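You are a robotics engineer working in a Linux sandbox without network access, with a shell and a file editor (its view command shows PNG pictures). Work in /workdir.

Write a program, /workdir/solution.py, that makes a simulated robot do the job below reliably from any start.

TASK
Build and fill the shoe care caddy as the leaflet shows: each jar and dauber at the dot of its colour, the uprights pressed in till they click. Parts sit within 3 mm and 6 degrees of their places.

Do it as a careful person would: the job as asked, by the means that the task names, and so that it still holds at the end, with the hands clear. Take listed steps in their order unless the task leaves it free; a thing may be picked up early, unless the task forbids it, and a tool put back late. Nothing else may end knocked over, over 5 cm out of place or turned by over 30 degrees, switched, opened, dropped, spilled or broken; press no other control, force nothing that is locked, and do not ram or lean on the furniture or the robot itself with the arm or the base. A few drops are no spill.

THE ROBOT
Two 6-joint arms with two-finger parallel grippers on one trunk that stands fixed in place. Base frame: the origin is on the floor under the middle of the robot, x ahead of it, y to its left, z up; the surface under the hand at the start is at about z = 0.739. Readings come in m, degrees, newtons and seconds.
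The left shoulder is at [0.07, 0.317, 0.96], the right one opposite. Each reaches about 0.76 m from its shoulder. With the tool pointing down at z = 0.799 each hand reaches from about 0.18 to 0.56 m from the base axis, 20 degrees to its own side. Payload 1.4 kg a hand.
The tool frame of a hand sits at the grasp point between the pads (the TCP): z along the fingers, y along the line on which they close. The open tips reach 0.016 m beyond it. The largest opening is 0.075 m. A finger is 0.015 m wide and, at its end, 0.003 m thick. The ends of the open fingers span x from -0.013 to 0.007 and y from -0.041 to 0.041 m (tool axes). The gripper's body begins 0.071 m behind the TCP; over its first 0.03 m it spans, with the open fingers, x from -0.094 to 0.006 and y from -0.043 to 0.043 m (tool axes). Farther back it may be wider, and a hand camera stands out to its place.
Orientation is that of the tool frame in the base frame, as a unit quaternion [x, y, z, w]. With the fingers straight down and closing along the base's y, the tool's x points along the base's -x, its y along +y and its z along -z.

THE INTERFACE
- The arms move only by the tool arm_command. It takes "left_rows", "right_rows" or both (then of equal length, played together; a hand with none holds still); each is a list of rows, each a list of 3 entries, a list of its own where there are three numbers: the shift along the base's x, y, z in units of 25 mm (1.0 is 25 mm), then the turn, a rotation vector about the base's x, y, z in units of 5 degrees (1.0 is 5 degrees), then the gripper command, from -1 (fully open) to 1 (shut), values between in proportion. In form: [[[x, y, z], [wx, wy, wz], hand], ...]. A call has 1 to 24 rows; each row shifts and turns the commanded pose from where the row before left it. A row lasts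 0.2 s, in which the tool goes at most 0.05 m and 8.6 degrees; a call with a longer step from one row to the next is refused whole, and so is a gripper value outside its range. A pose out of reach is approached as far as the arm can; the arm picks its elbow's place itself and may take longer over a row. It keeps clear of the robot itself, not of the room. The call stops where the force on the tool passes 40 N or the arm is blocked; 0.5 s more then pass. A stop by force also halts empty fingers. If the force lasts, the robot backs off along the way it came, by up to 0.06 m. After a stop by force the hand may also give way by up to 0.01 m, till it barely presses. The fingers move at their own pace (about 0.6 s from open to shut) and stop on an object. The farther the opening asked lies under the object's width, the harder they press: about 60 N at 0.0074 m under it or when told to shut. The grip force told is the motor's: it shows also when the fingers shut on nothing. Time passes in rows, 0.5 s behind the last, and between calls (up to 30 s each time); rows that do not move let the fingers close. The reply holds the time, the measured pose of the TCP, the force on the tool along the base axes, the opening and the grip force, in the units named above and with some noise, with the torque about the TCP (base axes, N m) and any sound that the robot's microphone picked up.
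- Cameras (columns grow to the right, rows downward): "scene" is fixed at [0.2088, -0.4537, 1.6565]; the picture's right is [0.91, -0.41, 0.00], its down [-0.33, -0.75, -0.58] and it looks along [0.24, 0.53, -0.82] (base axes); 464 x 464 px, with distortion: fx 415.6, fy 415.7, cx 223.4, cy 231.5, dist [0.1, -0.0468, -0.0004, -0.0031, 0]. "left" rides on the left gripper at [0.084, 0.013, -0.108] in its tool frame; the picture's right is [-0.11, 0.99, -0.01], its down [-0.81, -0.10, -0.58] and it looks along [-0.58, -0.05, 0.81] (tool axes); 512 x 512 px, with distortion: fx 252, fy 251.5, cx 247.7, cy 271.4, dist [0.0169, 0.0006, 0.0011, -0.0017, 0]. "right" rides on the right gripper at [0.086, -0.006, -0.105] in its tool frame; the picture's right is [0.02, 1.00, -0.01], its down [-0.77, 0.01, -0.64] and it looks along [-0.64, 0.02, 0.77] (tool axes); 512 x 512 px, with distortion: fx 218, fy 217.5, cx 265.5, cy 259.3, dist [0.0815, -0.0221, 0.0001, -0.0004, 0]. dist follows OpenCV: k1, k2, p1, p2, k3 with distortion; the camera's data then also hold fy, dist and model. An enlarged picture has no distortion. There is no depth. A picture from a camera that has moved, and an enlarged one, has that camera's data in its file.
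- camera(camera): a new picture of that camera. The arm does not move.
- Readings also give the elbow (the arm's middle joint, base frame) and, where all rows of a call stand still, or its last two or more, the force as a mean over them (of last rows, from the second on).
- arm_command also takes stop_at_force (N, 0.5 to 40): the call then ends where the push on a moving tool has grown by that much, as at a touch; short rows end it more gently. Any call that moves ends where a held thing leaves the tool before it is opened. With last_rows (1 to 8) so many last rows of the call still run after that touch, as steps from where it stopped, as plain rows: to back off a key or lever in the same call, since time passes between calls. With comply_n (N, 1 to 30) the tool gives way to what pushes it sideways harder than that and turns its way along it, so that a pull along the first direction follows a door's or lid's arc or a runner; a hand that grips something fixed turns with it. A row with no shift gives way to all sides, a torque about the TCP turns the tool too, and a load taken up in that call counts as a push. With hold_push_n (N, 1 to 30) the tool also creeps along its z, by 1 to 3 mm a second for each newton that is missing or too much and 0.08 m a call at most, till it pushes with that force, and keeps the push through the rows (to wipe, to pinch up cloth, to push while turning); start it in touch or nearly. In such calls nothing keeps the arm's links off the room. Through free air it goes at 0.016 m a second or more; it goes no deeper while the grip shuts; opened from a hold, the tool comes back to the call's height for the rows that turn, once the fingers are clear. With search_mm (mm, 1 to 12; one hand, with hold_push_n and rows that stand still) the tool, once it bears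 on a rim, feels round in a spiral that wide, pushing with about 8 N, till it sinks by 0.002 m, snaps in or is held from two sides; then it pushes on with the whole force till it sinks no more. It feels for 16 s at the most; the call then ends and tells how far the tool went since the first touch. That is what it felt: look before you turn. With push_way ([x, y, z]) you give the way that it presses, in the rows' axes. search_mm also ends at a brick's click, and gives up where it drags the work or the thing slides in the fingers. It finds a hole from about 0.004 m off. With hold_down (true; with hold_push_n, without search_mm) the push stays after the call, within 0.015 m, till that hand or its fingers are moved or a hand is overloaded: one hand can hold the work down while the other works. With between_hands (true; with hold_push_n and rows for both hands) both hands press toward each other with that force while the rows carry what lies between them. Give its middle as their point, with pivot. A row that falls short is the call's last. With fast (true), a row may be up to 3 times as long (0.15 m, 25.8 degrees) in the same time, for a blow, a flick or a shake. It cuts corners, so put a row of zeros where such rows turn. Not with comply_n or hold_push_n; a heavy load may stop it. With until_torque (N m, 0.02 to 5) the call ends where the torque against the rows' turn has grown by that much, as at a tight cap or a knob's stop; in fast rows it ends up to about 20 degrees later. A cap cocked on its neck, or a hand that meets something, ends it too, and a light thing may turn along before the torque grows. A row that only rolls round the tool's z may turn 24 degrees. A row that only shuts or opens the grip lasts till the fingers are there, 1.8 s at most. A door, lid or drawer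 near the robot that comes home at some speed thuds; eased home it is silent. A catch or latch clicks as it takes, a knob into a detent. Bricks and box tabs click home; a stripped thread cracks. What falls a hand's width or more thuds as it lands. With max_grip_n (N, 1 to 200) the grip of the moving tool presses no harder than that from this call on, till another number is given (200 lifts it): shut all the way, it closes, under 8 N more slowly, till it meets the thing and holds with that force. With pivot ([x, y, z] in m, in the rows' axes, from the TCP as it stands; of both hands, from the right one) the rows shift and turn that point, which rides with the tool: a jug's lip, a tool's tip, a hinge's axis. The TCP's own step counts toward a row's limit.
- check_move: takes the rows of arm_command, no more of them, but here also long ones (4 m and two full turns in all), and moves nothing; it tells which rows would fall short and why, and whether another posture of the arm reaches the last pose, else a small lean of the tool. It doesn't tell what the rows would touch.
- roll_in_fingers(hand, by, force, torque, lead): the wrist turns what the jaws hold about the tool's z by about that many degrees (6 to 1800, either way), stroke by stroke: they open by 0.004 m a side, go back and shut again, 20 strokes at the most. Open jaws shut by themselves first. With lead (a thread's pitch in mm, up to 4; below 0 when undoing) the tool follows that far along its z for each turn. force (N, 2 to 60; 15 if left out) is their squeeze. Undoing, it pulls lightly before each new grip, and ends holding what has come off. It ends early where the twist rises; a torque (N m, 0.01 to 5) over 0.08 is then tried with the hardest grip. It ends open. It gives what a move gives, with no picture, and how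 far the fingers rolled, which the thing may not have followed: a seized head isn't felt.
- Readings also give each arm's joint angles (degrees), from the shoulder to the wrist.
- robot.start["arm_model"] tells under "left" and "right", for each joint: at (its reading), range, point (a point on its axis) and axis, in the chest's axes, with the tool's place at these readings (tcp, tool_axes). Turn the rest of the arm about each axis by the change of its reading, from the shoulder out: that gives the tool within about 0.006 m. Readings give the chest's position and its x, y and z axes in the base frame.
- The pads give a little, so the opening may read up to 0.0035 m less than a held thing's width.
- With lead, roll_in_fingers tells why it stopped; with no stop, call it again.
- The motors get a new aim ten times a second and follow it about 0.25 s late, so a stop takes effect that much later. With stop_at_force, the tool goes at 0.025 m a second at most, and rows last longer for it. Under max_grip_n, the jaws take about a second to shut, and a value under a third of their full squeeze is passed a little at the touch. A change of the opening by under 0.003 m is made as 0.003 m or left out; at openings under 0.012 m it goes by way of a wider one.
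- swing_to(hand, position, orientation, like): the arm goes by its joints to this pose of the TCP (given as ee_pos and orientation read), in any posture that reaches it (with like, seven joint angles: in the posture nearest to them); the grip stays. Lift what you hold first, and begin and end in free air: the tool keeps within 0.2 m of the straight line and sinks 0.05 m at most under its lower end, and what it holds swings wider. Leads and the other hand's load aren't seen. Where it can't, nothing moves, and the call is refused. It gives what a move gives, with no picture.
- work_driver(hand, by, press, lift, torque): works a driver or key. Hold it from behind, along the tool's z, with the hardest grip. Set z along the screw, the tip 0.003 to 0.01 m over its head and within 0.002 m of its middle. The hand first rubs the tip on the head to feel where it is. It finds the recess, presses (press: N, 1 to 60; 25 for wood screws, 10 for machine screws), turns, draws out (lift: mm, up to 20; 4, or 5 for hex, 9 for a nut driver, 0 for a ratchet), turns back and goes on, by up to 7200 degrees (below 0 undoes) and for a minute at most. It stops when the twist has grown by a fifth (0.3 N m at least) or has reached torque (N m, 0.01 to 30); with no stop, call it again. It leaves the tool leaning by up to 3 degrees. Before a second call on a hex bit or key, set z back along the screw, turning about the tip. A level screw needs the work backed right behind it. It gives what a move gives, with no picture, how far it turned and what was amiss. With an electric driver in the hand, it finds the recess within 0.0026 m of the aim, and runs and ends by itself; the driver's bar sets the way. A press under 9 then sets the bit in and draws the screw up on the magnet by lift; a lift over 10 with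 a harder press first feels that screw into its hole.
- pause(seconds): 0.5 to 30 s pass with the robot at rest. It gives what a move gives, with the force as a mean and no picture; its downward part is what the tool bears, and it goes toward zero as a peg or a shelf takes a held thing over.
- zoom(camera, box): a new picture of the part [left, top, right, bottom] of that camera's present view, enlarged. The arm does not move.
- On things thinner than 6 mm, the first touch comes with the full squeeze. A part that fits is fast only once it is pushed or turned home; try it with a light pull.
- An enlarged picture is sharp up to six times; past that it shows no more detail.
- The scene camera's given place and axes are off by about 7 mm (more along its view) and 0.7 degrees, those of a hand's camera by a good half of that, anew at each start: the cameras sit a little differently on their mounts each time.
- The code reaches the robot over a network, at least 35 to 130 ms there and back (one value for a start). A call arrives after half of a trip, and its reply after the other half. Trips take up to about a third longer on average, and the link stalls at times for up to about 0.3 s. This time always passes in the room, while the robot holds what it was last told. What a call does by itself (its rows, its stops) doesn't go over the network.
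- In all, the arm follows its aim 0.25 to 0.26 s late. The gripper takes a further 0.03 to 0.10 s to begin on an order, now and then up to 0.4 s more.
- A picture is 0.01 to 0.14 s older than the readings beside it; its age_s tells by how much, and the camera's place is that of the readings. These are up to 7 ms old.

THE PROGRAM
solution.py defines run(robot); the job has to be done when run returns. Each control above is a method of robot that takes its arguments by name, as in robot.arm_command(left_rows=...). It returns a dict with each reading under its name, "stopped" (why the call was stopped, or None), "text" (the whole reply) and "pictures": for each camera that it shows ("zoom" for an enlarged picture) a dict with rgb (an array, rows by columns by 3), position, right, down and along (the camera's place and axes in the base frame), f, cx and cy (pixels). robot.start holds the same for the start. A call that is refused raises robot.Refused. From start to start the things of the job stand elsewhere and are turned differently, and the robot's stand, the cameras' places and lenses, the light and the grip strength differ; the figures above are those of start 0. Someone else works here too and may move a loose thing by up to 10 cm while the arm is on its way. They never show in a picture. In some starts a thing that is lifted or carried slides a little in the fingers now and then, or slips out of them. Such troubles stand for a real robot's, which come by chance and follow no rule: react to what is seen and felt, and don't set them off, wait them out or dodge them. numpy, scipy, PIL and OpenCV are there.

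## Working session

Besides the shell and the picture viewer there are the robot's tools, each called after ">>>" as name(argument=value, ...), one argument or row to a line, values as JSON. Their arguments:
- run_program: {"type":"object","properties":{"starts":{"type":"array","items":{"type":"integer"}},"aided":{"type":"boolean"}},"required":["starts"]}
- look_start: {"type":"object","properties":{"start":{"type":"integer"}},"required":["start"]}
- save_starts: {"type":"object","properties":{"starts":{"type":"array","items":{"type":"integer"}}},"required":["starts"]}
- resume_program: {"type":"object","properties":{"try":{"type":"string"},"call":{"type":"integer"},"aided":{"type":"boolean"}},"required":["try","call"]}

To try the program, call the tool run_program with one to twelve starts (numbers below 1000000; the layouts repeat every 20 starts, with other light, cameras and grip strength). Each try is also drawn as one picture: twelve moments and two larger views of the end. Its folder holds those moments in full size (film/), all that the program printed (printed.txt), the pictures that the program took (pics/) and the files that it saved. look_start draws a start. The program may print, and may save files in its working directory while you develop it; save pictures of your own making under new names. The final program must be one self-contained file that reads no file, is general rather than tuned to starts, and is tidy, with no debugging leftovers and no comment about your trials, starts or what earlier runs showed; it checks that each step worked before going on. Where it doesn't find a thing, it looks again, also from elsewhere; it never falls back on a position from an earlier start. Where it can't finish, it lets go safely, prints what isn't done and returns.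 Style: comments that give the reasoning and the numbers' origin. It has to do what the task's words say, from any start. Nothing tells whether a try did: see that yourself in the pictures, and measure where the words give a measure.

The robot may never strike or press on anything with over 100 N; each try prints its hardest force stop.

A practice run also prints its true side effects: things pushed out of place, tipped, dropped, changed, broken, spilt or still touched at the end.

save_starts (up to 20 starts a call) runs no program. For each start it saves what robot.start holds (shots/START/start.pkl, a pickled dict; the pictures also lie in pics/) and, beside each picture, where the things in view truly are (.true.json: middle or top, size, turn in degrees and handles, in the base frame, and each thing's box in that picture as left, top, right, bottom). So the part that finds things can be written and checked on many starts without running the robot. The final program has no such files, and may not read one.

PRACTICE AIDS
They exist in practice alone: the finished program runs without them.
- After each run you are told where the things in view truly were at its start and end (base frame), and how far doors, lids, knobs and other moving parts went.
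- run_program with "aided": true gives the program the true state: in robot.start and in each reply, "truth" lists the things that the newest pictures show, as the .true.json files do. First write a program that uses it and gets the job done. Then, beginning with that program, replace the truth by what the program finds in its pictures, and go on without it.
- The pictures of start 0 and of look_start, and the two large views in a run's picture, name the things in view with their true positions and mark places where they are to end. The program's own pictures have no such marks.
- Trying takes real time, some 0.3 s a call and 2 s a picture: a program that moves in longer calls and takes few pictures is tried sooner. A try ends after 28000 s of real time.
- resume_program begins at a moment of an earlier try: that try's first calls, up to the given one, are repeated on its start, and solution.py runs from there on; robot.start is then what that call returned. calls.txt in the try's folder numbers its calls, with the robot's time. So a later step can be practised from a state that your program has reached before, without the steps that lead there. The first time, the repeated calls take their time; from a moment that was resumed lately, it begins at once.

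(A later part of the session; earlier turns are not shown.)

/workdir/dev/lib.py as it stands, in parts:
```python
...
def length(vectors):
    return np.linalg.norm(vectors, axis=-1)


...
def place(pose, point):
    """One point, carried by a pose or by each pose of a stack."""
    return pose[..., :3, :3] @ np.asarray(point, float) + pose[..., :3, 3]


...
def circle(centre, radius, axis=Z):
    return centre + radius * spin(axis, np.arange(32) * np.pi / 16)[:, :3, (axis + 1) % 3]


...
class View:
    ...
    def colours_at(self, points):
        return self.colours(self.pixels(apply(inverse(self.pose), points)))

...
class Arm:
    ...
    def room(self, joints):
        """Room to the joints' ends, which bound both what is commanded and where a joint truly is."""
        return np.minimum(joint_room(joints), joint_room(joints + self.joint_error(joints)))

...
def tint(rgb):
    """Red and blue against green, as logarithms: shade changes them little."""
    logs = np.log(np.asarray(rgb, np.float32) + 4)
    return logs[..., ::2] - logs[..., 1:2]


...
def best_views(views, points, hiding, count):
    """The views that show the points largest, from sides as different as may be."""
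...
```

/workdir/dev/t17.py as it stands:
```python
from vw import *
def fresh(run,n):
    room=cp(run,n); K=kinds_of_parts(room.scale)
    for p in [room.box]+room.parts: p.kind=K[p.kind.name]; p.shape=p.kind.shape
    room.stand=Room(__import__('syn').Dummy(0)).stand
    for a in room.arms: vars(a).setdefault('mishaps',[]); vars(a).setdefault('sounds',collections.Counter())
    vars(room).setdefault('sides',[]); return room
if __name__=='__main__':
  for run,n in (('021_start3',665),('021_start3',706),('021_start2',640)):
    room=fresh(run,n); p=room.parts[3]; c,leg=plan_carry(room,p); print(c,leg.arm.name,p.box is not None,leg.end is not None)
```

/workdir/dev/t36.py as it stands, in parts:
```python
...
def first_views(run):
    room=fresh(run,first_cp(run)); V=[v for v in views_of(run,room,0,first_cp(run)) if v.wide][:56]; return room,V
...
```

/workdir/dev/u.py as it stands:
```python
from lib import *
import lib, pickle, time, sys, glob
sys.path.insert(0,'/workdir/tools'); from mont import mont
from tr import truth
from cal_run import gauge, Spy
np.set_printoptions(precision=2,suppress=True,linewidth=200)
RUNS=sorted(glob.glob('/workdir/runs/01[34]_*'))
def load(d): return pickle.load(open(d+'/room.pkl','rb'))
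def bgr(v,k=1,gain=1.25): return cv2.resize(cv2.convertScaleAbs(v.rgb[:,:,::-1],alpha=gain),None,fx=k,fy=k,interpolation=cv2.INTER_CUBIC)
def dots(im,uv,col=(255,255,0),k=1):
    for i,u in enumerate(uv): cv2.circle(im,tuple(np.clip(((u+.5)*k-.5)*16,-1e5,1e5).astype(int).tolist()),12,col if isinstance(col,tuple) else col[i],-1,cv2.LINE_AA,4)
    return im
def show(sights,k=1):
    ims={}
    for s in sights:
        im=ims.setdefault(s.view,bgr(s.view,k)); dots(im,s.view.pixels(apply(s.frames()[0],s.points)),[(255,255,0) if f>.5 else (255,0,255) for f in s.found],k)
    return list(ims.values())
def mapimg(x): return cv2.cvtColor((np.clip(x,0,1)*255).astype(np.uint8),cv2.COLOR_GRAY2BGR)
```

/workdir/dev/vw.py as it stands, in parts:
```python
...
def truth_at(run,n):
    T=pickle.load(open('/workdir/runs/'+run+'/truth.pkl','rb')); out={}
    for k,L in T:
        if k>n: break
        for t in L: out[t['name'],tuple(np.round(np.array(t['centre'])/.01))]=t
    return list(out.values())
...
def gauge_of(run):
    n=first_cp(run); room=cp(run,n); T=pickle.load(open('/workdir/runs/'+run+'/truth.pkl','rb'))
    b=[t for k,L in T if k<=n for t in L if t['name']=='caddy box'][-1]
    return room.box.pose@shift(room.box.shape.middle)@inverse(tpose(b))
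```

>>> run_program(
  starts=[40,41,42,43,44,45,46,47,48,49],
  aided=true,
)

```text
start 40: the program ran to its end; ended at 1872 s after 1289 calls; force stops 0; side effects: none; picture: runs/033_start40/film.png
truly, at the start (base frame, m): caddy box middle [0.378, 0.208, 0.758], turned -174.0 degrees; long divider middle [0.431, -0.074, 0.759], turned -118.0 degrees; short divider middle [0.348, -0.05, 0.759], turned 152.0 degrees; short divider middle [0.385, -0.069, 0.759], turned 152.0 degrees; shine brush middle [0.682, -0.233, 0.763], turned -178.0 degrees; handle bar middle [0.641, 0.178, 0.747], turned -98.0 degrees; black cream jar middle [0.569, 0.565, 0.763], turned 86.0 degrees; black cream dauber middle [0.406, 0.426, 0.796], turned -102.0 degrees; brown cream jar middle [0.615, 0.459, 0.763], turned -103.0 degrees; brown cream dauber middle [0.407, 0.484, 0.796], turned -92.0 degrees; red cream jar middle [0.282, 0.511, 0.763], turned -123.0 degrees; red cream dauber middle [0.405, 0.368, 0.796], turned 56.0 degrees; peg middle [0.55, 0.019, 0.752], turned -63.0 degrees; peg middle [0.572, -0.024, 0.752], turned -63.0 degrees; upright middle [0.476, 0.472, 0.824], turned -89.0 degrees; upright middle [0.474, 0.377, 0.824], turned -90.0 degrees
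truly, at the end (base frame, m): caddy box middle [0.425, 0.154, 0.758], turned -120.0 degrees; long divider middle [0.417, 0.159, 0.762], turned -120.0 degrees; short divider middle [0.408, 0.205, 0.762], turned -120.0 degrees; short divider middle [0.373, 0.143, 0.762], turned -120.0 degrees; shine brush middle [0.448, 0.141, 0.771], turned 60.0 degrees; handle bar middle [0.418, 0.158, 0.878], turned 60.0 degrees; black cream jar middle [0.422, 0.237, 0.771], turned 86.0 degrees; black cream dauber middle [0.523, 0.181, 0.799], turned 138.0 degrees; brown cream jar middle [0.388, 0.178, 0.771], turned -103.0 degrees; brown cream dauber middle [0.488, 0.118, 0.799], turned 26.0 degrees; red cream jar middle [0.351, 0.114, 0.771], turned 102.0 degrees; red cream dauber middle [0.452, 0.056, 0.799], turned 161.0 degrees; peg middle [0.475, 0.273, 0.891], turned -120.0 degrees; peg middle [0.349, 0.05, 0.891], turned -118.0 degrees; upright middle [0.354, 0.047, 0.827], turned -120.0 degrees; upright middle [0.481, 0.27, 0.827], turned -120.0 degrees

start 41: the program ran to its end; ended at 1486 s after 1141 calls; force stops 0; side effects: none; picture: runs/033_start41/film.png
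truly, at the start (base frame, m): caddy box middle [0.427, 0.195, 0.759], turned -11.0 degrees; long divider middle [0.418, -0.138, 0.76], turned -128.0 degrees; short divider middle [0.355, -0.089, 0.76], turned 142.0 degrees; short divider middle [0.387, -0.114, 0.76], turned -39.0 degrees; shine brush middle [0.38, -0.285, 0.763], turned 9.0 degrees; handle bar middle [0.626, 0.277, 0.749], turned 81.0 degrees; black cream jar middle [0.558, 0.591, 0.763], turned -75.0 degrees; black cream dauber middle [0.453, 0.395, 0.795], turned -53.0 degrees; brown cream jar middle [0.61, 0.493, 0.763], turned -37.0 degrees; brown cream dauber middle [0.436, 0.446, 0.795], turned -169.0 degrees; red cream jar middle [0.364, 0.578, 0.763], turned -92.0 degrees; red cream dauber middle [0.469, 0.343, 0.795], turned -106.0 degrees; peg middle [0.635, -0.059, 0.753], turned -86.0 degrees; peg middle [0.639, -0.108, 0.753], turned -86.0 degrees; upright middle [0.5, 0.457, 0.82], turned 108.0 degrees; upright middle [0.527, 0.372, 0.82], turned -73.0 degrees
truly, at the end (base frame, m): caddy box middle [0.342, 0.044, 0.759], turned 27.0 degrees; long divider middle [0.346, 0.037, 0.763], turned -153.0 degrees; short divider middle [0.329, -0.004, 0.763], turned 27.0 degrees; short divider middle [0.389, 0.026, 0.763], turned 27.0 degrees; shine brush middle [0.331, 0.067, 0.771], turned 27.0 degrees; handle bar middle [0.346, 0.038, 0.871], turned 27.0 degrees; black cream jar middle [0.3, -0.022, 0.771], turned -108.0 degrees; black cream dauber middle [0.253, 0.075, 0.798], turned -12.0 degrees; brown cream jar middle [0.361, 0.008, 0.771], turned -55.0 degrees; brown cream dauber middle [0.312, 0.104, 0.798], turned 126.0 degrees; red cream jar middle [0.421, 0.039, 0.771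], turned -170.0 degrees; red cream dauber middle [0.371, 0.134, 0.798], turned 55.0 degrees; peg middle [0.455, 0.086, 0.883], turned 24.0 degrees; peg middle [0.242, -0.021, 0.883], turned 26.0 degrees; upright middle [0.453, 0.091, 0.823], turned 27.0 degrees; upright middle [0.239, -0.016, 0.823], turned -153.0 degrees

start 42: the program ran to its end; ended at 1644 s after 1142 calls; force stops 0; side effects: none; picture: runs/033_start42/film.png
truly, at the start (base frame, m): caddy box middle [0.398, -0.025, 0.749], turned -39.0 degrees; long divider middle [0.384, -0.28, 0.75], turned -133.0 degrees; short divider middle [0.325, -0.223, 0.75], turned 137.0 degrees; short divider middle [0.355, -0.252, 0.75], turned 137.0 degrees; shine brush middle [0.702, -0.375, 0.754], turned -109.0 degrees; handle bar middle [0.601, -0.061, 0.739], turned -94.0 degrees; black cream jar middle [0.383, 0.399, 0.754], turned -88.0 degrees; black cream dauber middle [0.536, 0.311, 0.786], turned 132.0 degrees; brown cream jar middle [0.769, 0.323, 0.754], turned -99.0 degrees; brown cream dauber middle [0.52, 0.257, 0.786], turned 61.0 degrees; red cream jar middle [0.527, 0.41, 0.754], turned 26.0 degrees; red cream dauber middle [0.504, 0.203, 0.786], turned -38.0 degrees; peg middle [0.524, -0.255, 0.743], turned -107.0 degrees; peg middle [0.508, -0.307, 0.743], turned -107.0 degrees; upright middle [0.597, 0.283, 0.812], turned 74.0 degrees; upright middle [0.571, 0.194, 0.812], turned 74.0 degrees
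truly, at the end (base frame, m): caddy box middle [0.355, -0.01, 0.749], turned 33.0 degrees; long divider middle [0.359, -0.016, 0.753], turned -147.0 degrees; short divider middle [0.347, -0.06, 0.753], turned 33.0 degrees; short divider middle [0.404, -0.022, 0.753], turned 33.0 degrees; shine brush middle [0.34, 0.011, 0.762], turned -146.0 degrees; handle bar middle [0.359, -0.017, 0.865], turned -147.0 degrees; black cream jar middle [0.32, -0.085, 0.762], turned -160.0 degrees; black cream dauber middle [0.259, 0.01, 0.789], turned 61.0 degrees; brown cream jar middle [0.378, -0.044, 0.762], turned -80.0 degrees; brown cream dauber middle [0.316, 0.048, 0.789], turned -85.0 degrees; red cream jar middle [0.436, -0.007, 0.762], turned -61.0 degrees; red cream dauber middle [0.374, 0.086, 0.789], turned 130.0 degrees; peg middle [0.259, -0.091, 0.878], turned 34.0 degrees; peg middle [0.466, 0.046, 0.878], turned 30.0 degrees; upright middle [0.256, -0.085, 0.816], turned 33.0 degrees; upright middle [0.463, 0.052, 0.816], turned 34.0 degrees

start 43: the program ran to its end; ended at 3320 s after 1422 calls; force stops 0; side effects: none; picture: runs/033_start43/film.png
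truly, at the start (base frame, m): caddy box middle [0.417, -0.036, 0.755], turned -97.0 degrees; long divider middle [0.507, -0.284, 0.756], turned -93.0 degrees; short divider middle [0.431, -0.274, 0.756], turned 177.0 degrees; short divider middle [0.469, -0.276, 0.756], turned 177.0 degrees; shine brush middle [0.53, -0.473, 0.759], turned -5.0 degrees; handle bar middle [0.659, -0.019, 0.745], turned 126.0 degrees; black cream jar middle [0.382, 0.341, 0.759], turned 37.0 degrees; black cream dauber middle [0.419, 0.237, 0.789], turned 57.0 degrees; brown cream jar middle [0.561, 0.359, 0.759], turned 168.0 degrees; brown cream dauber middle [0.374, 0.208, 0.789], turned -3.0 degrees; red cream jar middle [0.801, 0.28, 0.759], turned 137.0 degrees; red cream dauber middle [0.464, 0.265, 0.789], turned 14.0 degrees; peg middle [0.628, -0.297, 0.749], turned -90.0 degrees; peg middle [0.628, -0.348, 0.749], turned -90.0 degrees; upright middle [0.489, 0.207, 0.814], turned 32.0 degrees; upright middle [0.416, 0.161, 0.814], turned 32.0 degrees
truly, at the end (base frame, m): caddy box middle [0.417, -0.036, 0.755], turned -98.0 degrees; long divider middle [0.409, -0.036, 0.758], turned -98.0 degrees; short divider middle [0.386, 0.0, 0.758], turned -98.0 degrees; short divider middle [0.376, -0.064, 0.758], turned -98.0 degrees; shine brush middle [0.53, -0.473, 0.759], turned -5.0 degrees; handle bar middle [0.659, -0.019, 0.745], turned 126.0 degrees; black cream jar middle [0.382, 0.341, 0.759], turned 37.0 degrees; black cream dauber middle [0.419, 0.237, 0.789], turned 57.0 degrees; brown cream jar middle [0.561, 0.359, 0.759], turned 168.0 degrees; brown cream dauber middle [0.374, 0.208, 0.789], turned -3.0 degrees; red cream jar middle [0.801, 0.28, 0.759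], turned 137.0 degrees; red cream dauber middle [0.464, 0.265, 0.789], turned 14.0 degrees; peg middle [0.628, -0.297, 0.749], turned -90.0 degrees; peg middle [0.628, -0.348, 0.749], turned -90.0 degrees; upright middle [0.489, 0.207, 0.814], turned 32.0 degrees; upright middle [0.416, 0.161, 0.814], turned 32.0 degrees

start 44: the program ran to its end; ended at 3277 s after 2022 calls; force stops 0; side effects: none; picture: runs/033_start44/film.png
truly, at the start (base frame, m): caddy box middle [0.462, -0.029, 0.754], turned 89.0 degrees; long divider middle [0.469, -0.313, 0.755], turned -90.0 degrees; short divider middle [0.384, -0.313, 0.755], turned -180.0 degrees; short divider middle [0.426, -0.313, 0.755], turned 179.0 degrees; shine brush middle [0.525, -0.475, 0.759], turned 171.0 degrees; handle bar middle [0.699, 0.125, 0.744], turned 88.0 degrees; black cream jar middle [0.413, 0.395, 0.759], turned 107.0 degrees; black cream dauber middle [0.486, 0.175, 0.793], turned -103.0 degrees; brown cream jar middle [0.628, 0.36, 0.759], turned 34.0 degrees; brown cream dauber middle [0.493, 0.292, 0.793], turned 17.0 degrees; red cream jar middle [0.724, 0.326, 0.759], turned -93.0 degrees; red cream dauber middle [0.49, 0.233, 0.793], turned -170.0 degrees; peg middle [0.641, -0.196, 0.747], turned -91.0 degrees; peg middle [0.64, -0.246, 0.747], turned -91.0 degrees; upright middle [0.562, 0.277, 0.82], turned 86.0 degrees; upright middle [0.556, 0.181, 0.82], turned 86.0 degrees
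truly, at the end (base frame, m): caddy box middle [0.417, -0.016, 0.754], turned 13.0 degrees; long divider middle [0.42, -0.024, 0.758], turned 13.0 degrees; short divider middle [0.392, -0.063, 0.758], turned 13.0 degrees; short divider middle [0.461, -0.046, 0.758], turned 13.0 degrees; shine brush middle [0.413, 0.01, 0.768], turned -167.0 degrees; handle bar middle [0.42, -0.024, 0.875], turned 13.0 degrees; black cream jar middle [0.358, -0.076, 0.768], turned 180.0 degrees; black cream dauber middle [0.331, 0.038, 0.796], turned 75.0 degrees; brown cream jar middle [0.43, -0.06, 0.768], turned 2.0 degrees; brown cream dauber middle [0.401, 0.055, 0.796], turned -15.0 degrees; red cream jar middle [0.5, -0.043, 0.768], turned -109.0 degrees; red cream dauber middle [0.471, 0.071, 0.796], turned -174.0 degrees; peg middle [0.641, -0.196, 0.747], turned -91.0 degrees; peg middle [0.64, -0.246, 0.747], turned -91.0 degrees; upright middle [0.545, 0.005, 0.824], turned 14.0 degrees; upright middle [0.294, -0.054, 0.824], turned 13.0 degrees

start 45: the program ran to its end; ended at 2078 s after 1321 calls; force stops 0; side effects: none; picture: runs/033_start45/film.png
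truly, at the start (base frame, m): caddy box middle [0.354, 0.017, 0.755], turned 103.0 degrees; long divider middle [0.508, -0.224, 0.756], turned -100.0 degrees; short divider middle [0.432, -0.212, 0.756], turned 170.0 degrees; short divider middle [0.47, -0.218, 0.756], turned 170.0 degrees; shine brush middle [0.603, -0.363, 0.76], turned 25.0 degrees; handle bar middle [0.613, -0.035, 0.746], turned -106.0 degrees; black cream jar middle [0.576, 0.35, 0.76], turned -151.0 degrees; black cream dauber middle [0.457, 0.274, 0.79], turned -90.0 degrees; brown cream jar middle [0.44, 0.462, 0.76], turned 17.0 degrees; brown cream dauber middle [0.444, 0.325, 0.79], turned -109.0 degrees; red cream jar middle [0.248, 0.389, 0.76], turned 67.0 degrees; red cream dauber middle [0.431, 0.375, 0.79], turned -40.0 degrees; peg middle [0.698, -0.161, 0.75], turned -103.0 degrees; peg middle [0.687, -0.21, 0.75], turned -103.0 degrees; upright middle [0.494, 0.382, 0.814], turned 104.0 degrees; upright middle [0.515, 0.298, 0.814], turned 104.0 degrees
truly, at the end (base frame, m): caddy box middle [0.354, 0.017, 0.755], turned 103.0 degrees; long divider middle [0.361, 0.018, 0.759], turned -77.0 degrees; short divider middle [0.396, -0.007, 0.759], turned 103.0 degrees; short divider middle [0.382, 0.056, 0.759], turned 103.0 degrees; shine brush middle [0.33, 0.013, 0.767], turned 103.0 degrees; handle bar middle [0.362, 0.018, 0.863], turned -77.0 degrees; black cream jar middle [0.407, -0.037, 0.767], turned 72.0 degrees; black cream dauber middle [0.305, -0.061, 0.793], turned -137.0 degrees; brown cream jar middle [0.393, 0.026, 0.767], turned -89.0 degrees; brown cream dauber middle [0.29, 0.001, 0.793], turned 9.0 degrees; red cream jar middle [0.378, 0.088, 0.767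], turned -11.0 degrees; red cream dauber middle [0.276, 0.064, 0.793], turned -118.0 degrees; peg middle [0.697, -0.163, 0.75], turned -103.0 degrees; peg middle [0.395, -0.092, 0.875], turned 104.0 degrees; upright middle [0.335, 0.131, 0.818], turned 103.0 degrees; upright middle [0.388, -0.094, 0.818], turned 103.0 degrees

start 46: the program ran to its end; ended at 1759 s after 1265 calls; force stops 0; side effects: none; picture: runs/033_start46/film.png
truly, at the start (base frame, m): caddy box middle [0.396, -0.03, 0.754], turned 5.0 degrees; long divider middle [0.449, -0.309, 0.755], turned -89.0 degrees; short divider middle [0.364, -0.311, 0.755], turned -179.0 degrees; short divider middle [0.406, -0.31, 0.755], turned -179.0 degrees; shine brush middle [0.291, -0.418, 0.759], turned -175.0 degrees; handle bar middle [0.655, 0.125, 0.743], turned -107.0 degrees; black cream jar middle [0.551, 0.402, 0.759], turned -56.0 degrees; black cream dauber middle [0.44, 0.217, 0.792], turned -101.0 degrees; brown cream jar middle [0.42, 0.404, 0.759], turned 45.0 degrees; brown cream dauber middle [0.477, 0.33, 0.792], turned 144.0 degrees; red cream jar middle [0.664, 0.343, 0.759], turned -175.0 degrees; red cream dauber middle [0.458, 0.274, 0.792], turned 125.0 degrees; peg middle [0.528, -0.249, 0.747], turned -87.0 degrees; peg middle [0.53, -0.295, 0.747], turned -87.0 degrees; upright middle [0.539, 0.298, 0.82], turned 72.0 degrees; upright middle [0.509, 0.206, 0.82], turned 72.0 degrees
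truly, at the end (base frame, m): caddy box middle [0.396, -0.03, 0.754], turned 5.0 degrees; long divider middle [0.396, -0.038, 0.758], turned 5.0 degrees; short divider middle [0.363, -0.073, 0.758], turned 5.0 degrees; short divider middle [0.435, -0.066, 0.758], turned 5.0 degrees; shine brush middle [0.394, -0.003, 0.767], turned -175.0 degrees; handle bar middle [0.396, -0.038, 0.875], turned 5.0 degrees; black cream jar middle [0.328, -0.08, 0.767], turned -126.0 degrees; black cream dauber middle [0.317, 0.037, 0.796], turned 68.0 degrees; brown cream jar middle [0.398, -0.074, 0.767], turned -85.0 degrees; brown cream dauber middle [0.389, 0.043, 0.796], turned 88.0 degrees; red cream jar middle [0.471, -0.068, 0.767], turned 160.0 degrees; red cream dauber middle [0.462, 0.049, 0.796], turned 10.0 degrees; peg middle [0.267, -0.057, 0.889], turned 5.0 degrees; peg middle [0.526, -0.035, 0.889], turned 1.0 degrees; upright middle [0.267, -0.049, 0.824], turned 5.0 degrees; upright middle [0.526, -0.028, 0.824], turned 5.0 degrees

start 47: the program ran to its end; ended at 1559 s after 1120 calls; force stops 0; side effects: none; picture: runs/033_start47/film.png
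truly, at the start (base frame, m): caddy box middle [0.403, -0.056, 0.757], turned -7.0 degrees; long divider middle [0.407, -0.361, 0.759], turned -107.0 degrees; short divider middle [0.329, -0.337, 0.759], turned 163.0 degrees; short divider middle [0.368, -0.349, 0.759], turned 163.0 degrees; shine brush middle [0.529, -0.457, 0.762], turned 156.0 degrees; handle bar middle [0.611, -0.111, 0.747], turned -111.0 degrees; black cream jar middle [0.437, 0.28, 0.762], turned 165.0 degrees; black cream dauber middle [0.463, 0.159, 0.794], turned -153.0 degrees; brown cream jar middle [0.665, 0.134, 0.762], turned 85.0 degrees; brown cream dauber middle [0.456, 0.103, 0.794], turned -146.0 degrees; red cream jar middle [0.622, 0.262, 0.762], turned 153.0 degrees; red cream dauber middle [0.47, 0.214, 0.794], turned 78.0 degrees; peg middle [0.651, -0.323, 0.751], turned -119.0 degrees; peg middle [0.625, -0.371, 0.751], turned -117.0 degrees; upright middle [0.535, 0.196, 0.82], turned 83.0 degrees; upright middle [0.523, 0.105, 0.82], turned 86.0 degrees
truly, at the end (base frame, m): caddy box middle [0.362, -0.063, 0.757], turned 10.0 degrees; long divider middle [0.363, -0.072, 0.762], turned -170.0 degrees; short divider middle [0.334, -0.107, 0.762], turned 10.0 degrees; short divider middle [0.402, -0.095, 0.762], turned 10.0 degrees; shine brush middle [0.356, -0.04, 0.77], turned -170.0 degrees; handle bar middle [0.364, -0.071, 0.873], turned -170.0 degrees; black cream jar middle [0.301, -0.117, 0.77], turned 56.0 degrees; black cream dauber middle [0.282, -0.008, 0.797], turned -112.0 degrees; brown cream jar middle [0.369, -0.105, 0.77], turned 51.0 degrees; brown cream dauber middle [0.35, 0.004, 0.797], turned 30.0 degrees; red cream jar middle [0.438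, -0.092, 0.77], turned 148.0 degrees; red cream dauber middle [0.417, 0.016, 0.797], turned 59.0 degrees; peg middle [0.486, -0.056, 0.885], turned 10.0 degrees; peg middle [0.243, -0.098, 0.885], turned 11.0 degrees; upright middle [0.484, -0.05, 0.824], turned 10.0 degrees; upright middle [0.242, -0.093, 0.824], turned 10.0 degrees

start 48: the program ran to its end; ended at 2426 s after 1274 calls; force stops 0; side effects: none; picture: runs/033_start48/film.png
truly, at the start (base frame, m): caddy box middle [0.484, 0.103, 0.751], turned -89.0 degrees; long divider middle [0.519, -0.183, 0.752], turned -63.0 degrees; short divider middle [0.447, -0.219, 0.752], turned -153.0 degrees; short divider middle [0.483, -0.201, 0.752], turned -153.0 degrees; shine brush middle [0.617, -0.339, 0.756], turned 4.0 degrees; handle bar middle [0.631, 0.229, 0.741], turned -99.0 degrees; black cream jar middle [0.571, 0.481, 0.756], turned -18.0 degrees; black cream dauber middle [0.31, 0.265, 0.787], turned 59.0 degrees; brown cream jar middle [0.334, 0.491, 0.756], turned 153.0 degrees; brown cream dauber middle [0.295, 0.318, 0.787], turned -42.0 degrees; red cream jar middle [0.454, 0.402, 0.756], turned -43.0 degrees; red cream dauber middle [0.28, 0.371, 0.787], turned 17.0 degrees; peg middle [0.667, -0.111, 0.745], turned -69.0 degrees; peg middle [0.687, -0.161, 0.745], turned -69.0 degrees; upright middle [0.345, 0.379, 0.813], turned 106.0 degrees; upright middle [0.37, 0.292, 0.813], turned 106.0 degrees
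truly, at the end (base frame, m): caddy box middle [0.36, 0.046, 0.751], turned 19.0 degrees; long divider middle [0.362, 0.038, 0.755], turned 19.0 degrees; short divider middle [0.34, -0.001, 0.755], turned 20.0 degrees; short divider middle [0.404, 0.021, 0.755], turned 20.0 degrees; shine brush middle [0.346, 0.066, 0.764], turned 19.0 degrees; handle bar middle [0.631, 0.229, 0.741], turned -99.0 degrees; black cream jar middle [0.31, -0.016, 0.764], turned -75.0 degrees; black cream dauber middle [0.31, 0.265, 0.787], turned 59.0 degrees; brown cream jar middle [0.374, 0.007, 0.764], turned 33.0 degrees; brown cream dauber middle [0.295, 0.318, 0.787], turned -42.0 degrees; red cream jar middle [0.434, 0.023, 0.764], turned 26.0 degrees; red cream dauber middle [0.28, 0.371, 0.787], turned 17.0 degrees; peg middle [0.667, -0.111, 0.745], turned -69.0 degrees; peg middle [0.687, -0.161, 0.745], turned -69.0 degrees; upright middle [0.345, 0.379, 0.813], turned 106.0 degrees; upright middle [0.37, 0.292, 0.813], turned 106.0 degrees

start 49: the program ran to its end; ended at 1522 s after 1149 calls; force stops 0; side effects: none; picture: runs/033_start49/film.png
truly, at the start (base frame, m): caddy box middle [0.448, -0.066, 0.753], turned 64.0 degrees; long divider middle [0.391, -0.319, 0.749], turned -80.0 degrees; short divider middle [0.291, -0.336, 0.754], turned -170.0 degrees; short divider middle [0.331, -0.329, 0.754], turned -170.0 degrees; shine brush middle [0.409, -0.479, 0.757], turned 0.0 degrees; handle bar middle [0.638, -0.042, 0.742], turned -112.0 degrees; black cream jar middle [0.732, 0.191, 0.757], turned -19.0 degrees; black cream dauber middle [0.467, 0.155, 0.789], turned 165.0 degrees; brown cream jar middle [0.546, 0.349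, 0.757], turned 71.0 degrees; brown cream dauber middle [0.497, 0.203, 0.789], turned -105.0 degrees; red cream jar middle [0.368, 0.306, 0.757], turned 70.0 degrees; red cream dauber middle [0.527, 0.25, 0.789], turned 151.0 degrees; peg middle [0.539, -0.35, 0.747], turned -137.0 degrees; peg middle [0.502, -0.386, 0.747], turned -137.0 degrees; upright middle [0.577, 0.206, 0.816], turned 58.0 degrees; upright middle [0.528, 0.129, 0.816], turned 58.0 degrees
truly, at the end (base frame, m): caddy box middle [0.349, -0.008, 0.753], turned 43.0 degrees; long divider middle [0.354, -0.015, 0.757], turned 43.0 degrees; short divider middle [0.4, -0.013, 0.757], turned 43.0 degrees; short divider middle [0.349, -0.059, 0.757], turned 43.0 degrees; shine brush middle [0.333, 0.01, 0.765], turned 43.0 degrees; handle bar middle [0.355, -0.014, 0.868], turned -137.0 degrees; black cream jar middle [0.328, -0.086, 0.765], turned -82.0 degrees; black cream dauber middle [0.252, -0.005, 0.792], turned -47.0 degrees; brown cream jar middle [0.377, -0.04, 0.765], turned 8.0 degrees; brown cream dauber middle [0.303, 0.042, 0.792], turned 133.0 degrees; red cream jar middle [0.427, 0.007, 0.765], turned 54.0 degrees; red cream dauber middle [0.352, 0.089, 0.792], turned 104.0 degrees; peg middle [0.269, -0.104, 0.881], turned 43.0 degrees; peg middle [0.45, 0.064, 0.88], turned 42.0 degrees; upright middle [0.265, -0.098, 0.819], turned 43.0 degrees; upright middle [0.445, 0.069, 0.819], turned 43.0 degrees
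```

```bash
cd /workdir && N=1000 tools/L 033
```

```text
033_start40 ...............{BOX 180 12.5 [8.3 8.5]} ..|422br R3.6 (SEATED 0.71 [ 1.1 3.3 1.3.4 0.2 -0.2]) {brush does not sit in its place.} |1047ba Linf .|1064ba L6.4 .|1077ba L6.4 .|1089ba L3.0 {!! 1142 heard: pop} |1225pe R2.6 {!! 1259 heard: pop} (SEATED 0.97 [ 0.6 0.9 -1.8 0.9 -2.5 0.]) {The caddy is built and filled.}
lo1.0 br0.3 ba0.9 sh0.8 up1.1 pe1.1 sh0.2 up0.5 pe1.9 ja1.2 da1.1 ja2.4 da0.8 ja0.6 da0.6
033_start41 ...............{BOX 697 20.1 [9.9.1]} .|221di R1.0 (SEATED 0.82 [ 0.2 2.1 0.3 3.2 0.-0.1]) |451ja L5.0 .|923ba Linf .|939ba L2.7 {!! 969 heard: pop} |1064pe R3.5 {!! 1123 heard: pop} (SEATED 0.95 [ 0.5 -0.3 -1.9 -1.2 -2.-0.]) {The caddy is built and filled.}
lo0.5 br1.1 ba1.2 sh0.3 up1.6 pe2.7 sh0.7 up0.8 pe1.3 ja1.2 da1.8 ja0.7 da0.7 ja1.4 da0.5
033_start42 ...............{BOX 551 20.4 [11.4 11.5]} .|406br Linf {jaws closed to 51 mm, which is not the brush.} |445br Linf .|509ja L1.5 (SEATED 0.87 [ 1.5 0.2 0.6 -0.2 -0.2 -0.]) |544ja L8.6 .|945ba R5.6 .|1082pe R2.4 {The caddy is built and filled.}
lo1.0 br1.2 ba0.7 sh0.9 up0.9 pe1.0 sh1.5 up1.4 pe1.8 ja1.9 da0.8 ja1.4 da1.1 ja0.7 da1.1
033_start43 ...(br30) (br35) (br27) ...........(br22) (br28) (br23) (br28) (br26) (br19) (br41) (br25) (br20) {BOX 397 11.8 [9.5 9.6]} |456br {brush is not to be seen.} (br41) (br31) (br55) (br41) (br28) (br53) (br33) (br41) (br32) (br34) (br28) (br33) |576br {brush is not to be seen.} (br39) (br39) (br26) (br40) (br43) (br51) (br35) (br25) (br23) (br43) (br20) (br25) |704br {brush is not to be seen.} (br42) (br26) (br30) (br39) (br27) (br34) (br41) (br26) (br43) (br28) (br31) (br40) |844br {brush is not to be seen.} (br42) (br41) (br28) (br39) (br46) (br30) (br40) (br43) (br27) (br25) (br35) (br41) |989br {brush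 is not to be seen.} (br40) (br38) (br41) (br44) (br40) (br39) (br43) (br27) (br28) (br44) (br28) (br31) |1135br {brush is not to be seen.} (br25) (br42) (br38) (br28) (br27) (br28) (br27) (br27) (br41) (br28) (br25) (br30) |1277br {brush is not to be seen.} (br37) (br20) (br25) (br43) (br20) (br28) (br35) (br25) (br26) (br39) (br27) (br24) |1418br {brush is not to be seen.} {Not done: bru
lo1.3 sh1.2 sh1.5
033_start44 ...............{BOX 278 19.6 [9.1 9.3]} ..|542ja L7.5 (LAST LOOK 0.45 [-7.8 4.3 0.6 -0.1 0.0.]) {red jar is not where it was.} (reja19) .|803up L1.1 (SEATED 0.89 [-0.3 -2.1 0.8 -0.6 0.0.3]) |959ba Linf .|974ba Linf .|986ba Linf .|998ba Linf .|1010ba R3.3 {!! 1051 heard: pop} {!! 1114 heard: pop} {!! 1139 heard: pop, pop} {!! 1163 row 2 (left hand): the arm was blocked; the commanded po} {left arm was stopped: row 2 (left hand): the arm was blocked; th} {!! 1166 heard: pop} {!! 1210 heard: pop} {!! 1244 row 2 (left hand): the arm was blocked; the commanded po} {left arm was stopped: row 2 (left hand): the arm was blocked; th} {!! 1319 heard: pop} {!! 1329 heard: pop} {!! 1371 row 2 (right hand): the arm was blocked; the commanded p} {right arm was stopped: row 2 (right hand): the arm was blocked; } {!! 1374 heard: pop} {!! 1431 heard: pop} {!! 1456 heard: pop} {!! 1478 heard: pop} {!! 1501 row 23 (left hand): the arm was blocked; the commanded p} {left arm was stopped: row 23 (left hand
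lo1.1 br2.1 ba0.9 sh1.2 up1.4 sh0.7 up0.4 ja1.8 da0.9 ja3.4 da0.5 ja2.9 da0.3
033_start45 ...............{BOX 878 14.1 [11.3 11.6]} |191di R1.0 (SEATED 0.88 [-0.3 1.7 0.1 3.0.1 0.]) |389br R3.6 (SEATED 0.74 [-0.9 0.4 3.3 -0.2 1.8 0.2]) |487ja L5.2 |891ba R5.1 |963pe R13.0via .|1038pe Linf {noway peg to its place.} |1067pe Linf {noway peg to its place.} |1103pe Linf {noway peg to its place.} |1144pe Linf {noway peg to its place.} |1183pe Linf {noway peg to its place.} |1227pe Linf {noway peg to its place.} .|1276pe Linf {noway peg to its place.} |1317pe Linf {noway peg to its place.} {Not done: peg.}
lo1.0 br1.6 ba0.9 sh0.7 up0.8 pe1.8 sh0.9 up1.0 ja0.2 da0.7 ja0.6 da1.6 ja0.9 da1.5
033_start46 ...............{BOX 396 10.9 [9.3 9.4]} |415ja L6.6 .|440ja L2.2 (SEATED 0.85 [ 2.6 -1.5 0.5 0.2 -0.3 0.]) {black jar does not sit in its place.} |996ba Linf (ba60) {bar is not where it was left.} (ba33) .|1048ba L11.4via .|1203pe R2.1 {The caddy is built and filled.}
lo1.0 br0.6 ba1.0 sh0.3 up1.0 pe1.2 sh1.0 up1.0 pe1.8!t34,y-4 ja0.8 da0.5 ja1.9 da0.6 ja1.4 da0.2
033_start47 ...............{BOX 324 13.3 [10.2 10.2]} .|754up L1.1 (SEATED 0.89 [-0.3 -1.9 0.8 -0.5 -0.-0.1]) |901ba R4.9 {!! 940 heard: pop} |959pe R2.7 {left arm was stopped: out of reach.} {left arm was stopped: out of reach.} {left arm was stopped: out of reach.} {left arm was stopped: out of reach.} |1016pe R1.6 {!! 1049 heard: pop} |1059pe R3.1 {The caddy is built and filled.}
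lo1.6 br2.5 ba1.4 sh1.6 up0.8 pe1.4 sh1.4 up1.2 pe0.9 ja1.0 da1.3 ja0.8 da1.2 ja1.1 da1.4
033_start48 ...............{BOX 372 14.5 [7.4 7.6]} .|421br R3.1 {!! 438 row 3 (right hand): the held thing left the tool; the com} {!! 439 row 1 (right hand): the held thing left the tool; the com} {right arm was stopped: row 3 (right hand): the held thing left t} .|474br R5.1 .|578ja L4.2 .|649ja L1.5 {!! 665 row 14 (left hand): the held thing left the tool; the com} {left arm was stopped: row 14 (left hand): the held thing left th} (reja42) (reja33) (reja56) (reja55) (reja45) (reja45) (reja38) (reja15) (reja41) (reja31) (reja34) |773ja {red jar is not to be seen.} |846ja {red jar is not to be seen.} |931ja {red jar is not to be seen.} |1018ja {red jar is not to be seen.} |1101ja {red jar is not to be seen.} |1188ja {red jar is not to be seen.} |1270ja {red jar is not to be seen.} {Not done: red jar, black dauber, brown dauber, red dauber, uprig}
lo0.8 br6.9 sh0.7 sh0.8 ja1.2 ja0.7 ja7.0!t180,y0
033_start49 ...............{BOX 252 20.2 [10.3 10.5]} .|447ja L5.6 .|966ba R5.6 {!! 1023 heard: pop, pop} |1086pe R2.4 {The caddy is built and filled.}
lo1.2 br1.4 ba0.5 sh0.8 up0.8 pe1.2 sh0.7 up1.3 pe2.3 ja1.1 da1.2 ja1.6 da1.6 ja1.7 da1.0
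```

```bash
cd /workdir; cat dev/t15.py; cat dev/t36.py | head -20; cat tools/P | head -30
```

```text
"""offline test of the search on recorded wide views; a truth oracle stands for the close look"""
from t17 import *
from syn import true_pose
def test(run):
    room=fresh(run,first_cp(run)); calls=[l.split() for l in open('/workdir/runs/'+run+'/calls.txt')]
    V=[v for v in views_of(run,room,0,first_cp(run)) if v.wide][:56]; G=gauge_of(run); T=truth_at(run,V[-1].call)
    room.box.pose=G@true_pose(room.box,[t for t in T if t['name']=='caddy box'][0]); room.bare[:]=False; room.racks[:]=0
    for p in room.parts: p.pose=None; p.racked=True
    out=[]; fr=lib.fit_resting; gs=Overview.guesses; log=[]
    def err(part,pose): return min([length(place(pose,part.shape.middle)-place(G,t['centre'])) for t in T if t['name'].endswith(part.kind.name) and (part.colour or '') in t['name']],default=9)
    def fr2(room,part,*a):
        e,p=fr(room,part,*a); log.append((e,err(part,p)<.012)); return e,p
    def gs2(s,part,*a):
        g=gs(s,part,*a); C.extend(x for x,_ in g); return g
    def lc(room,part,*a):
        ok=err(part,part.pose)<.012; log[:]=[max(log[i:i+6]) for i in range(len(log)-6*len(C),len(log),6)] if part.name=='upright' else log; out.append((part.name[:2]+part.kind.name[:2])*(len(log)>0)+('' if ok else 'X'))
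        if log and part is not room.box:
            z=list(zip(C,log[-len(C):])); f=lambda good:'%d+%d'%max([(100*c,100*e) for c,(e,o) in z if o==good],key=sum,default=(0,0))
            out[-1]+=f(True)+'/'+f(False)
        log.clear(); C.clear(); return ok
    C=[]; lib.fit_resting=fr2; lib.look_closely=lc; Overview.guesses=gs2
    t=time.time(); take_stock(room,V); print(run,*out,'%.0fs'%(time.time()-t)); lib.fit_resting=fr; Overview.guesses=gs
    return room,V
if __name__=='__main__':
    for d in sorted(x for a in sys.argv[1:] for x in glob.glob('/workdir/runs/'+a+'*')): test(d[14:])
from t32 import *
def top(view,room,img):
    plane=np.array([(0,CELL,0,0),(CELL,0,0,0),(*MAP_ORIGIN,room.table,1)]).T; local=(inverse(view.pose)@plane)[:3]
    lens=np.array([(view.focal,0,view.centre[0]),(0,view.focal,view.centre[1]),(0,0,1)])
    return cv2.warpPerspective(img,lens@local,MAP_CELLS[::-1],flags=cv2.WARP_INVERSE_MAP|cv2.INTER_LINEAR)
def first_views(run):
    room=fresh(run,first_cp(run)); V=[v for v in views_of(run,room,0,first_cp(run)) if v.wide][:56]; return room,V
if __name__=='__main__':
    room,V=first_views('028_start34'); ov=Overview(room,V)
    S=np.array([ov.layer(v,room.table,[])!=UNSEEN for v in V]); I=sum(top(v,room,v.rgb).astype(float)*s[...,None] for v,s in zip(V,S))/(S.sum(0)[...,None]+1e-3)
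    v=best_views(V,np.array([[x,.41,room.table] for x in (.3,.4,.5,.6)]),[],2)
    cv2.imwrite('/workdir/tmp/a.png',np.hstack([I[::-1,::-1,::-1][:,:500]*1.3]+[cv2.resize(x.rgb[...,::-1],(480,480)) for x in v]))
#!/usr/bin/env python3
"""P run scale cols n...: montage of the pictures (or wN / rN overlays, or fN film frames) of these calls"""
import sys,glob,cv2
sys.path.insert(0,'/workdir/tools'); from mont import mont
d=glob.glob('/workdir/runs/'+sys.argv[1])[0]; calls=[l.split() for l in open(d+'/calls.txt')]
pics=[int(c[0]) for c in calls if c[0].isdigit() and c[-1] in('zoom','camera')]
ims=[]
for a in sys.argv[4:]:
    if a[0] in 'wr': f=min(glob.glob(d+'/%s[0-9]*.jpg'%a[0]),key=lambda f:abs(int(f[-8:-4])-int(a[1:])))
    elif a[0]=='f': f=sorted(glob.glob(d+'/film/*'))[int(a[1:])]
    else: f=min(glob.glob(d+'/pics/*.png'),key=lambda f:abs(int(f.split('/')[-1].split('_')[0])-int(a)))
    ims.append(cv2.putText(cv2.imread(f),f.split('/')[-1][:5],(4,24),0,.8,(0,255,255),2))
mont(ims,'/workdir/tmp/a.png',int(sys.argv[3]),float(sys.argv[2]))
```

View /workdir/runs/033_start43/film.png

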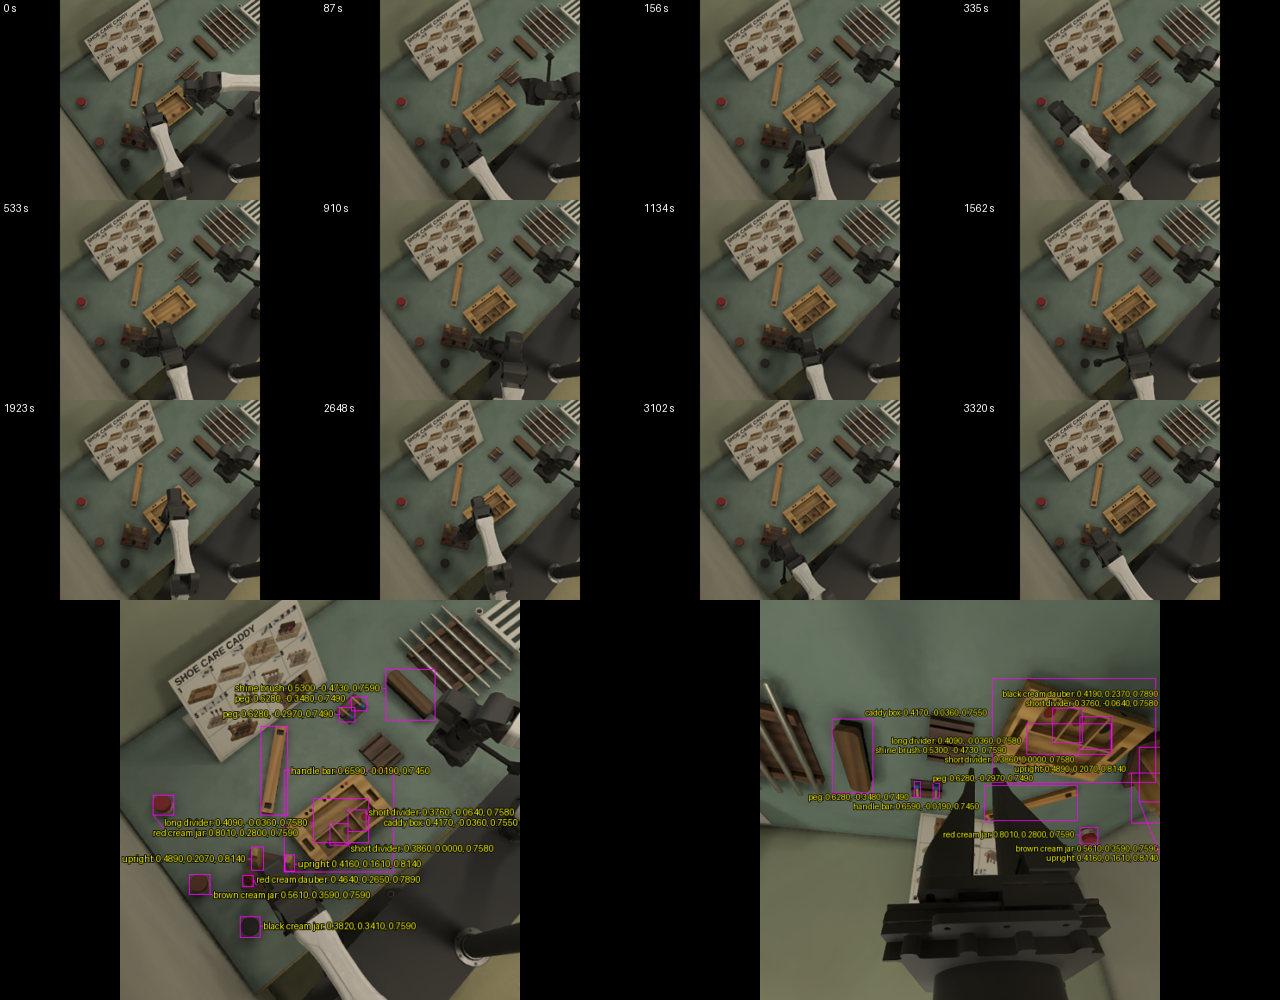

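```bash
cd /workdir/dev && cat > t42.py <<'E'
"""colour features of the parts' tops over runs"""
from t36 import *
from syn import true_pose
def feats(room,V,pts):
    F=[]
    for v in best_views(V,pts,[],4):
        rgb=v.rgb[::2,::2]; t,l=tint(rgb)-v.arm.table_tint,rgb.max(-1)+4.; bare=length(t)<.08
        usual=np.percentile(l[bare],60) if bare.mean()>.05 else v.arm.table_light
        c=v.colours_at(pts); F.append(np.c_[tint(c)-v.arm.table_tint,np.log((c.max(-1)+4)/usual)])
    return np.median(np.vstack(F),0)
R={}
for d in sorted(x for a in sys.argv[1:] for x in glob.glob('/workdir/runs/'+a+'*')):
    run=d[14:]; room,V=first_views(run); G=gauge_of(run); T=truth_at(run,V[-1].call)
    for name,dz,r in (('shine brush',22,8),('handle bar',8,8),('black cream jar',22,8),('brown cream jar',22,8),('red cream jar',22,8),('upright',20,2),('long divider',13,.5),('short divider',13,.5)):
        t=[t for t in T if t['name']==name][0]; R.setdefault(name,[]).append(feats(room,V,circle(place(G,t['centre'])+dz*MM*room.scale*UP,r*MM)))
    if run.endswith('43'): print('43',R['shine brush'][-1],R['black cream jar'][-1])
np.set_printoptions(precision=2)
for k,v in R.items(): v=np.array(v); print(k,v.mean(0),'min',v.min(0),'max',v.max(0))
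pickle.dump(R,open('/workdir/tmp/feats.pkl','wb'))
E
python t42.py 028 031 032 033
```

```text
Traceback (most recent call last):
  File "/workdir/dev/t42.py", line 13, in <module>
    run=d[14:]; room,V=first_views(run); G=gauge_of(run); T=truth_at(run,V[-1].call)
                       ~~~~~~~~~~~^^^^^
  File "/workdir/dev/t36.py", line 7, in first_views
    room=fresh(run,first_cp(run)); V=[v for v in views_of(run,room,0,first_cp(run)) if v.wide][:56]; return room,V
                                                 ~~~~~~~~^^^^^^^^^^^^^^^^^^^^^^^^^^
  File "/workdir/dev/vw.py", line 8, in views_of
    M=pickle.load(open(d+'/moves.pkl','rb')); out=[]
                  ~~~~^^^^^^^^^^^^^^^^^^^^^
FileNotFoundError: [Errno 2] No such file or directory: '/workdir/runs/028_start32/moves.pkl'
```

```bash
cd /workdir/dev && rm -rf ../runs/028_start32 && python t42.py 028 031 032 033
```

```text
43 [ 0.35 -0.21 -0.19] [ 0.14  0.06 -0.95]
shine brush [ 0.39 -0.06 -0.35] min [ 0.32 -0.21 -0.67] max [ 0.53  0.11 -0.19]
handle bar [ 0.4  -0.29  0.23] min [ 0.34 -0.43  0.04] max [ 0.49 -0.12  0.45]
black cream jar [ 0.15  0.1  -0.98] min [ 0.11 -0.09 -1.23] max [ 0.34  0.24 -0.8 ]
brown cream jar [ 0.58 -0.29 -0.21] min [ 0.33 -0.46 -0.57] max [ 0.75 -0.06 -0.02]
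red cream jar [1.22 0.1  0.11] min [ 1.04 -0.13 -0.1 ] max [1.41 0.47 0.34]
upright [ 0.41 -0.34 -0.03] min [ 0.34 -0.56 -0.33] max [ 0.54 -0.22  0.2 ]
long divider [ 0.41 -0.3  -0.16] min [ 0.32 -0.62 -0.78] max [ 0.54 -0.12  0.28]
short divider [ 0.35 -0.25  0.03] min [ 0.3  -0.54 -0.61] max [ 0.46 -0.1   0.46]
```

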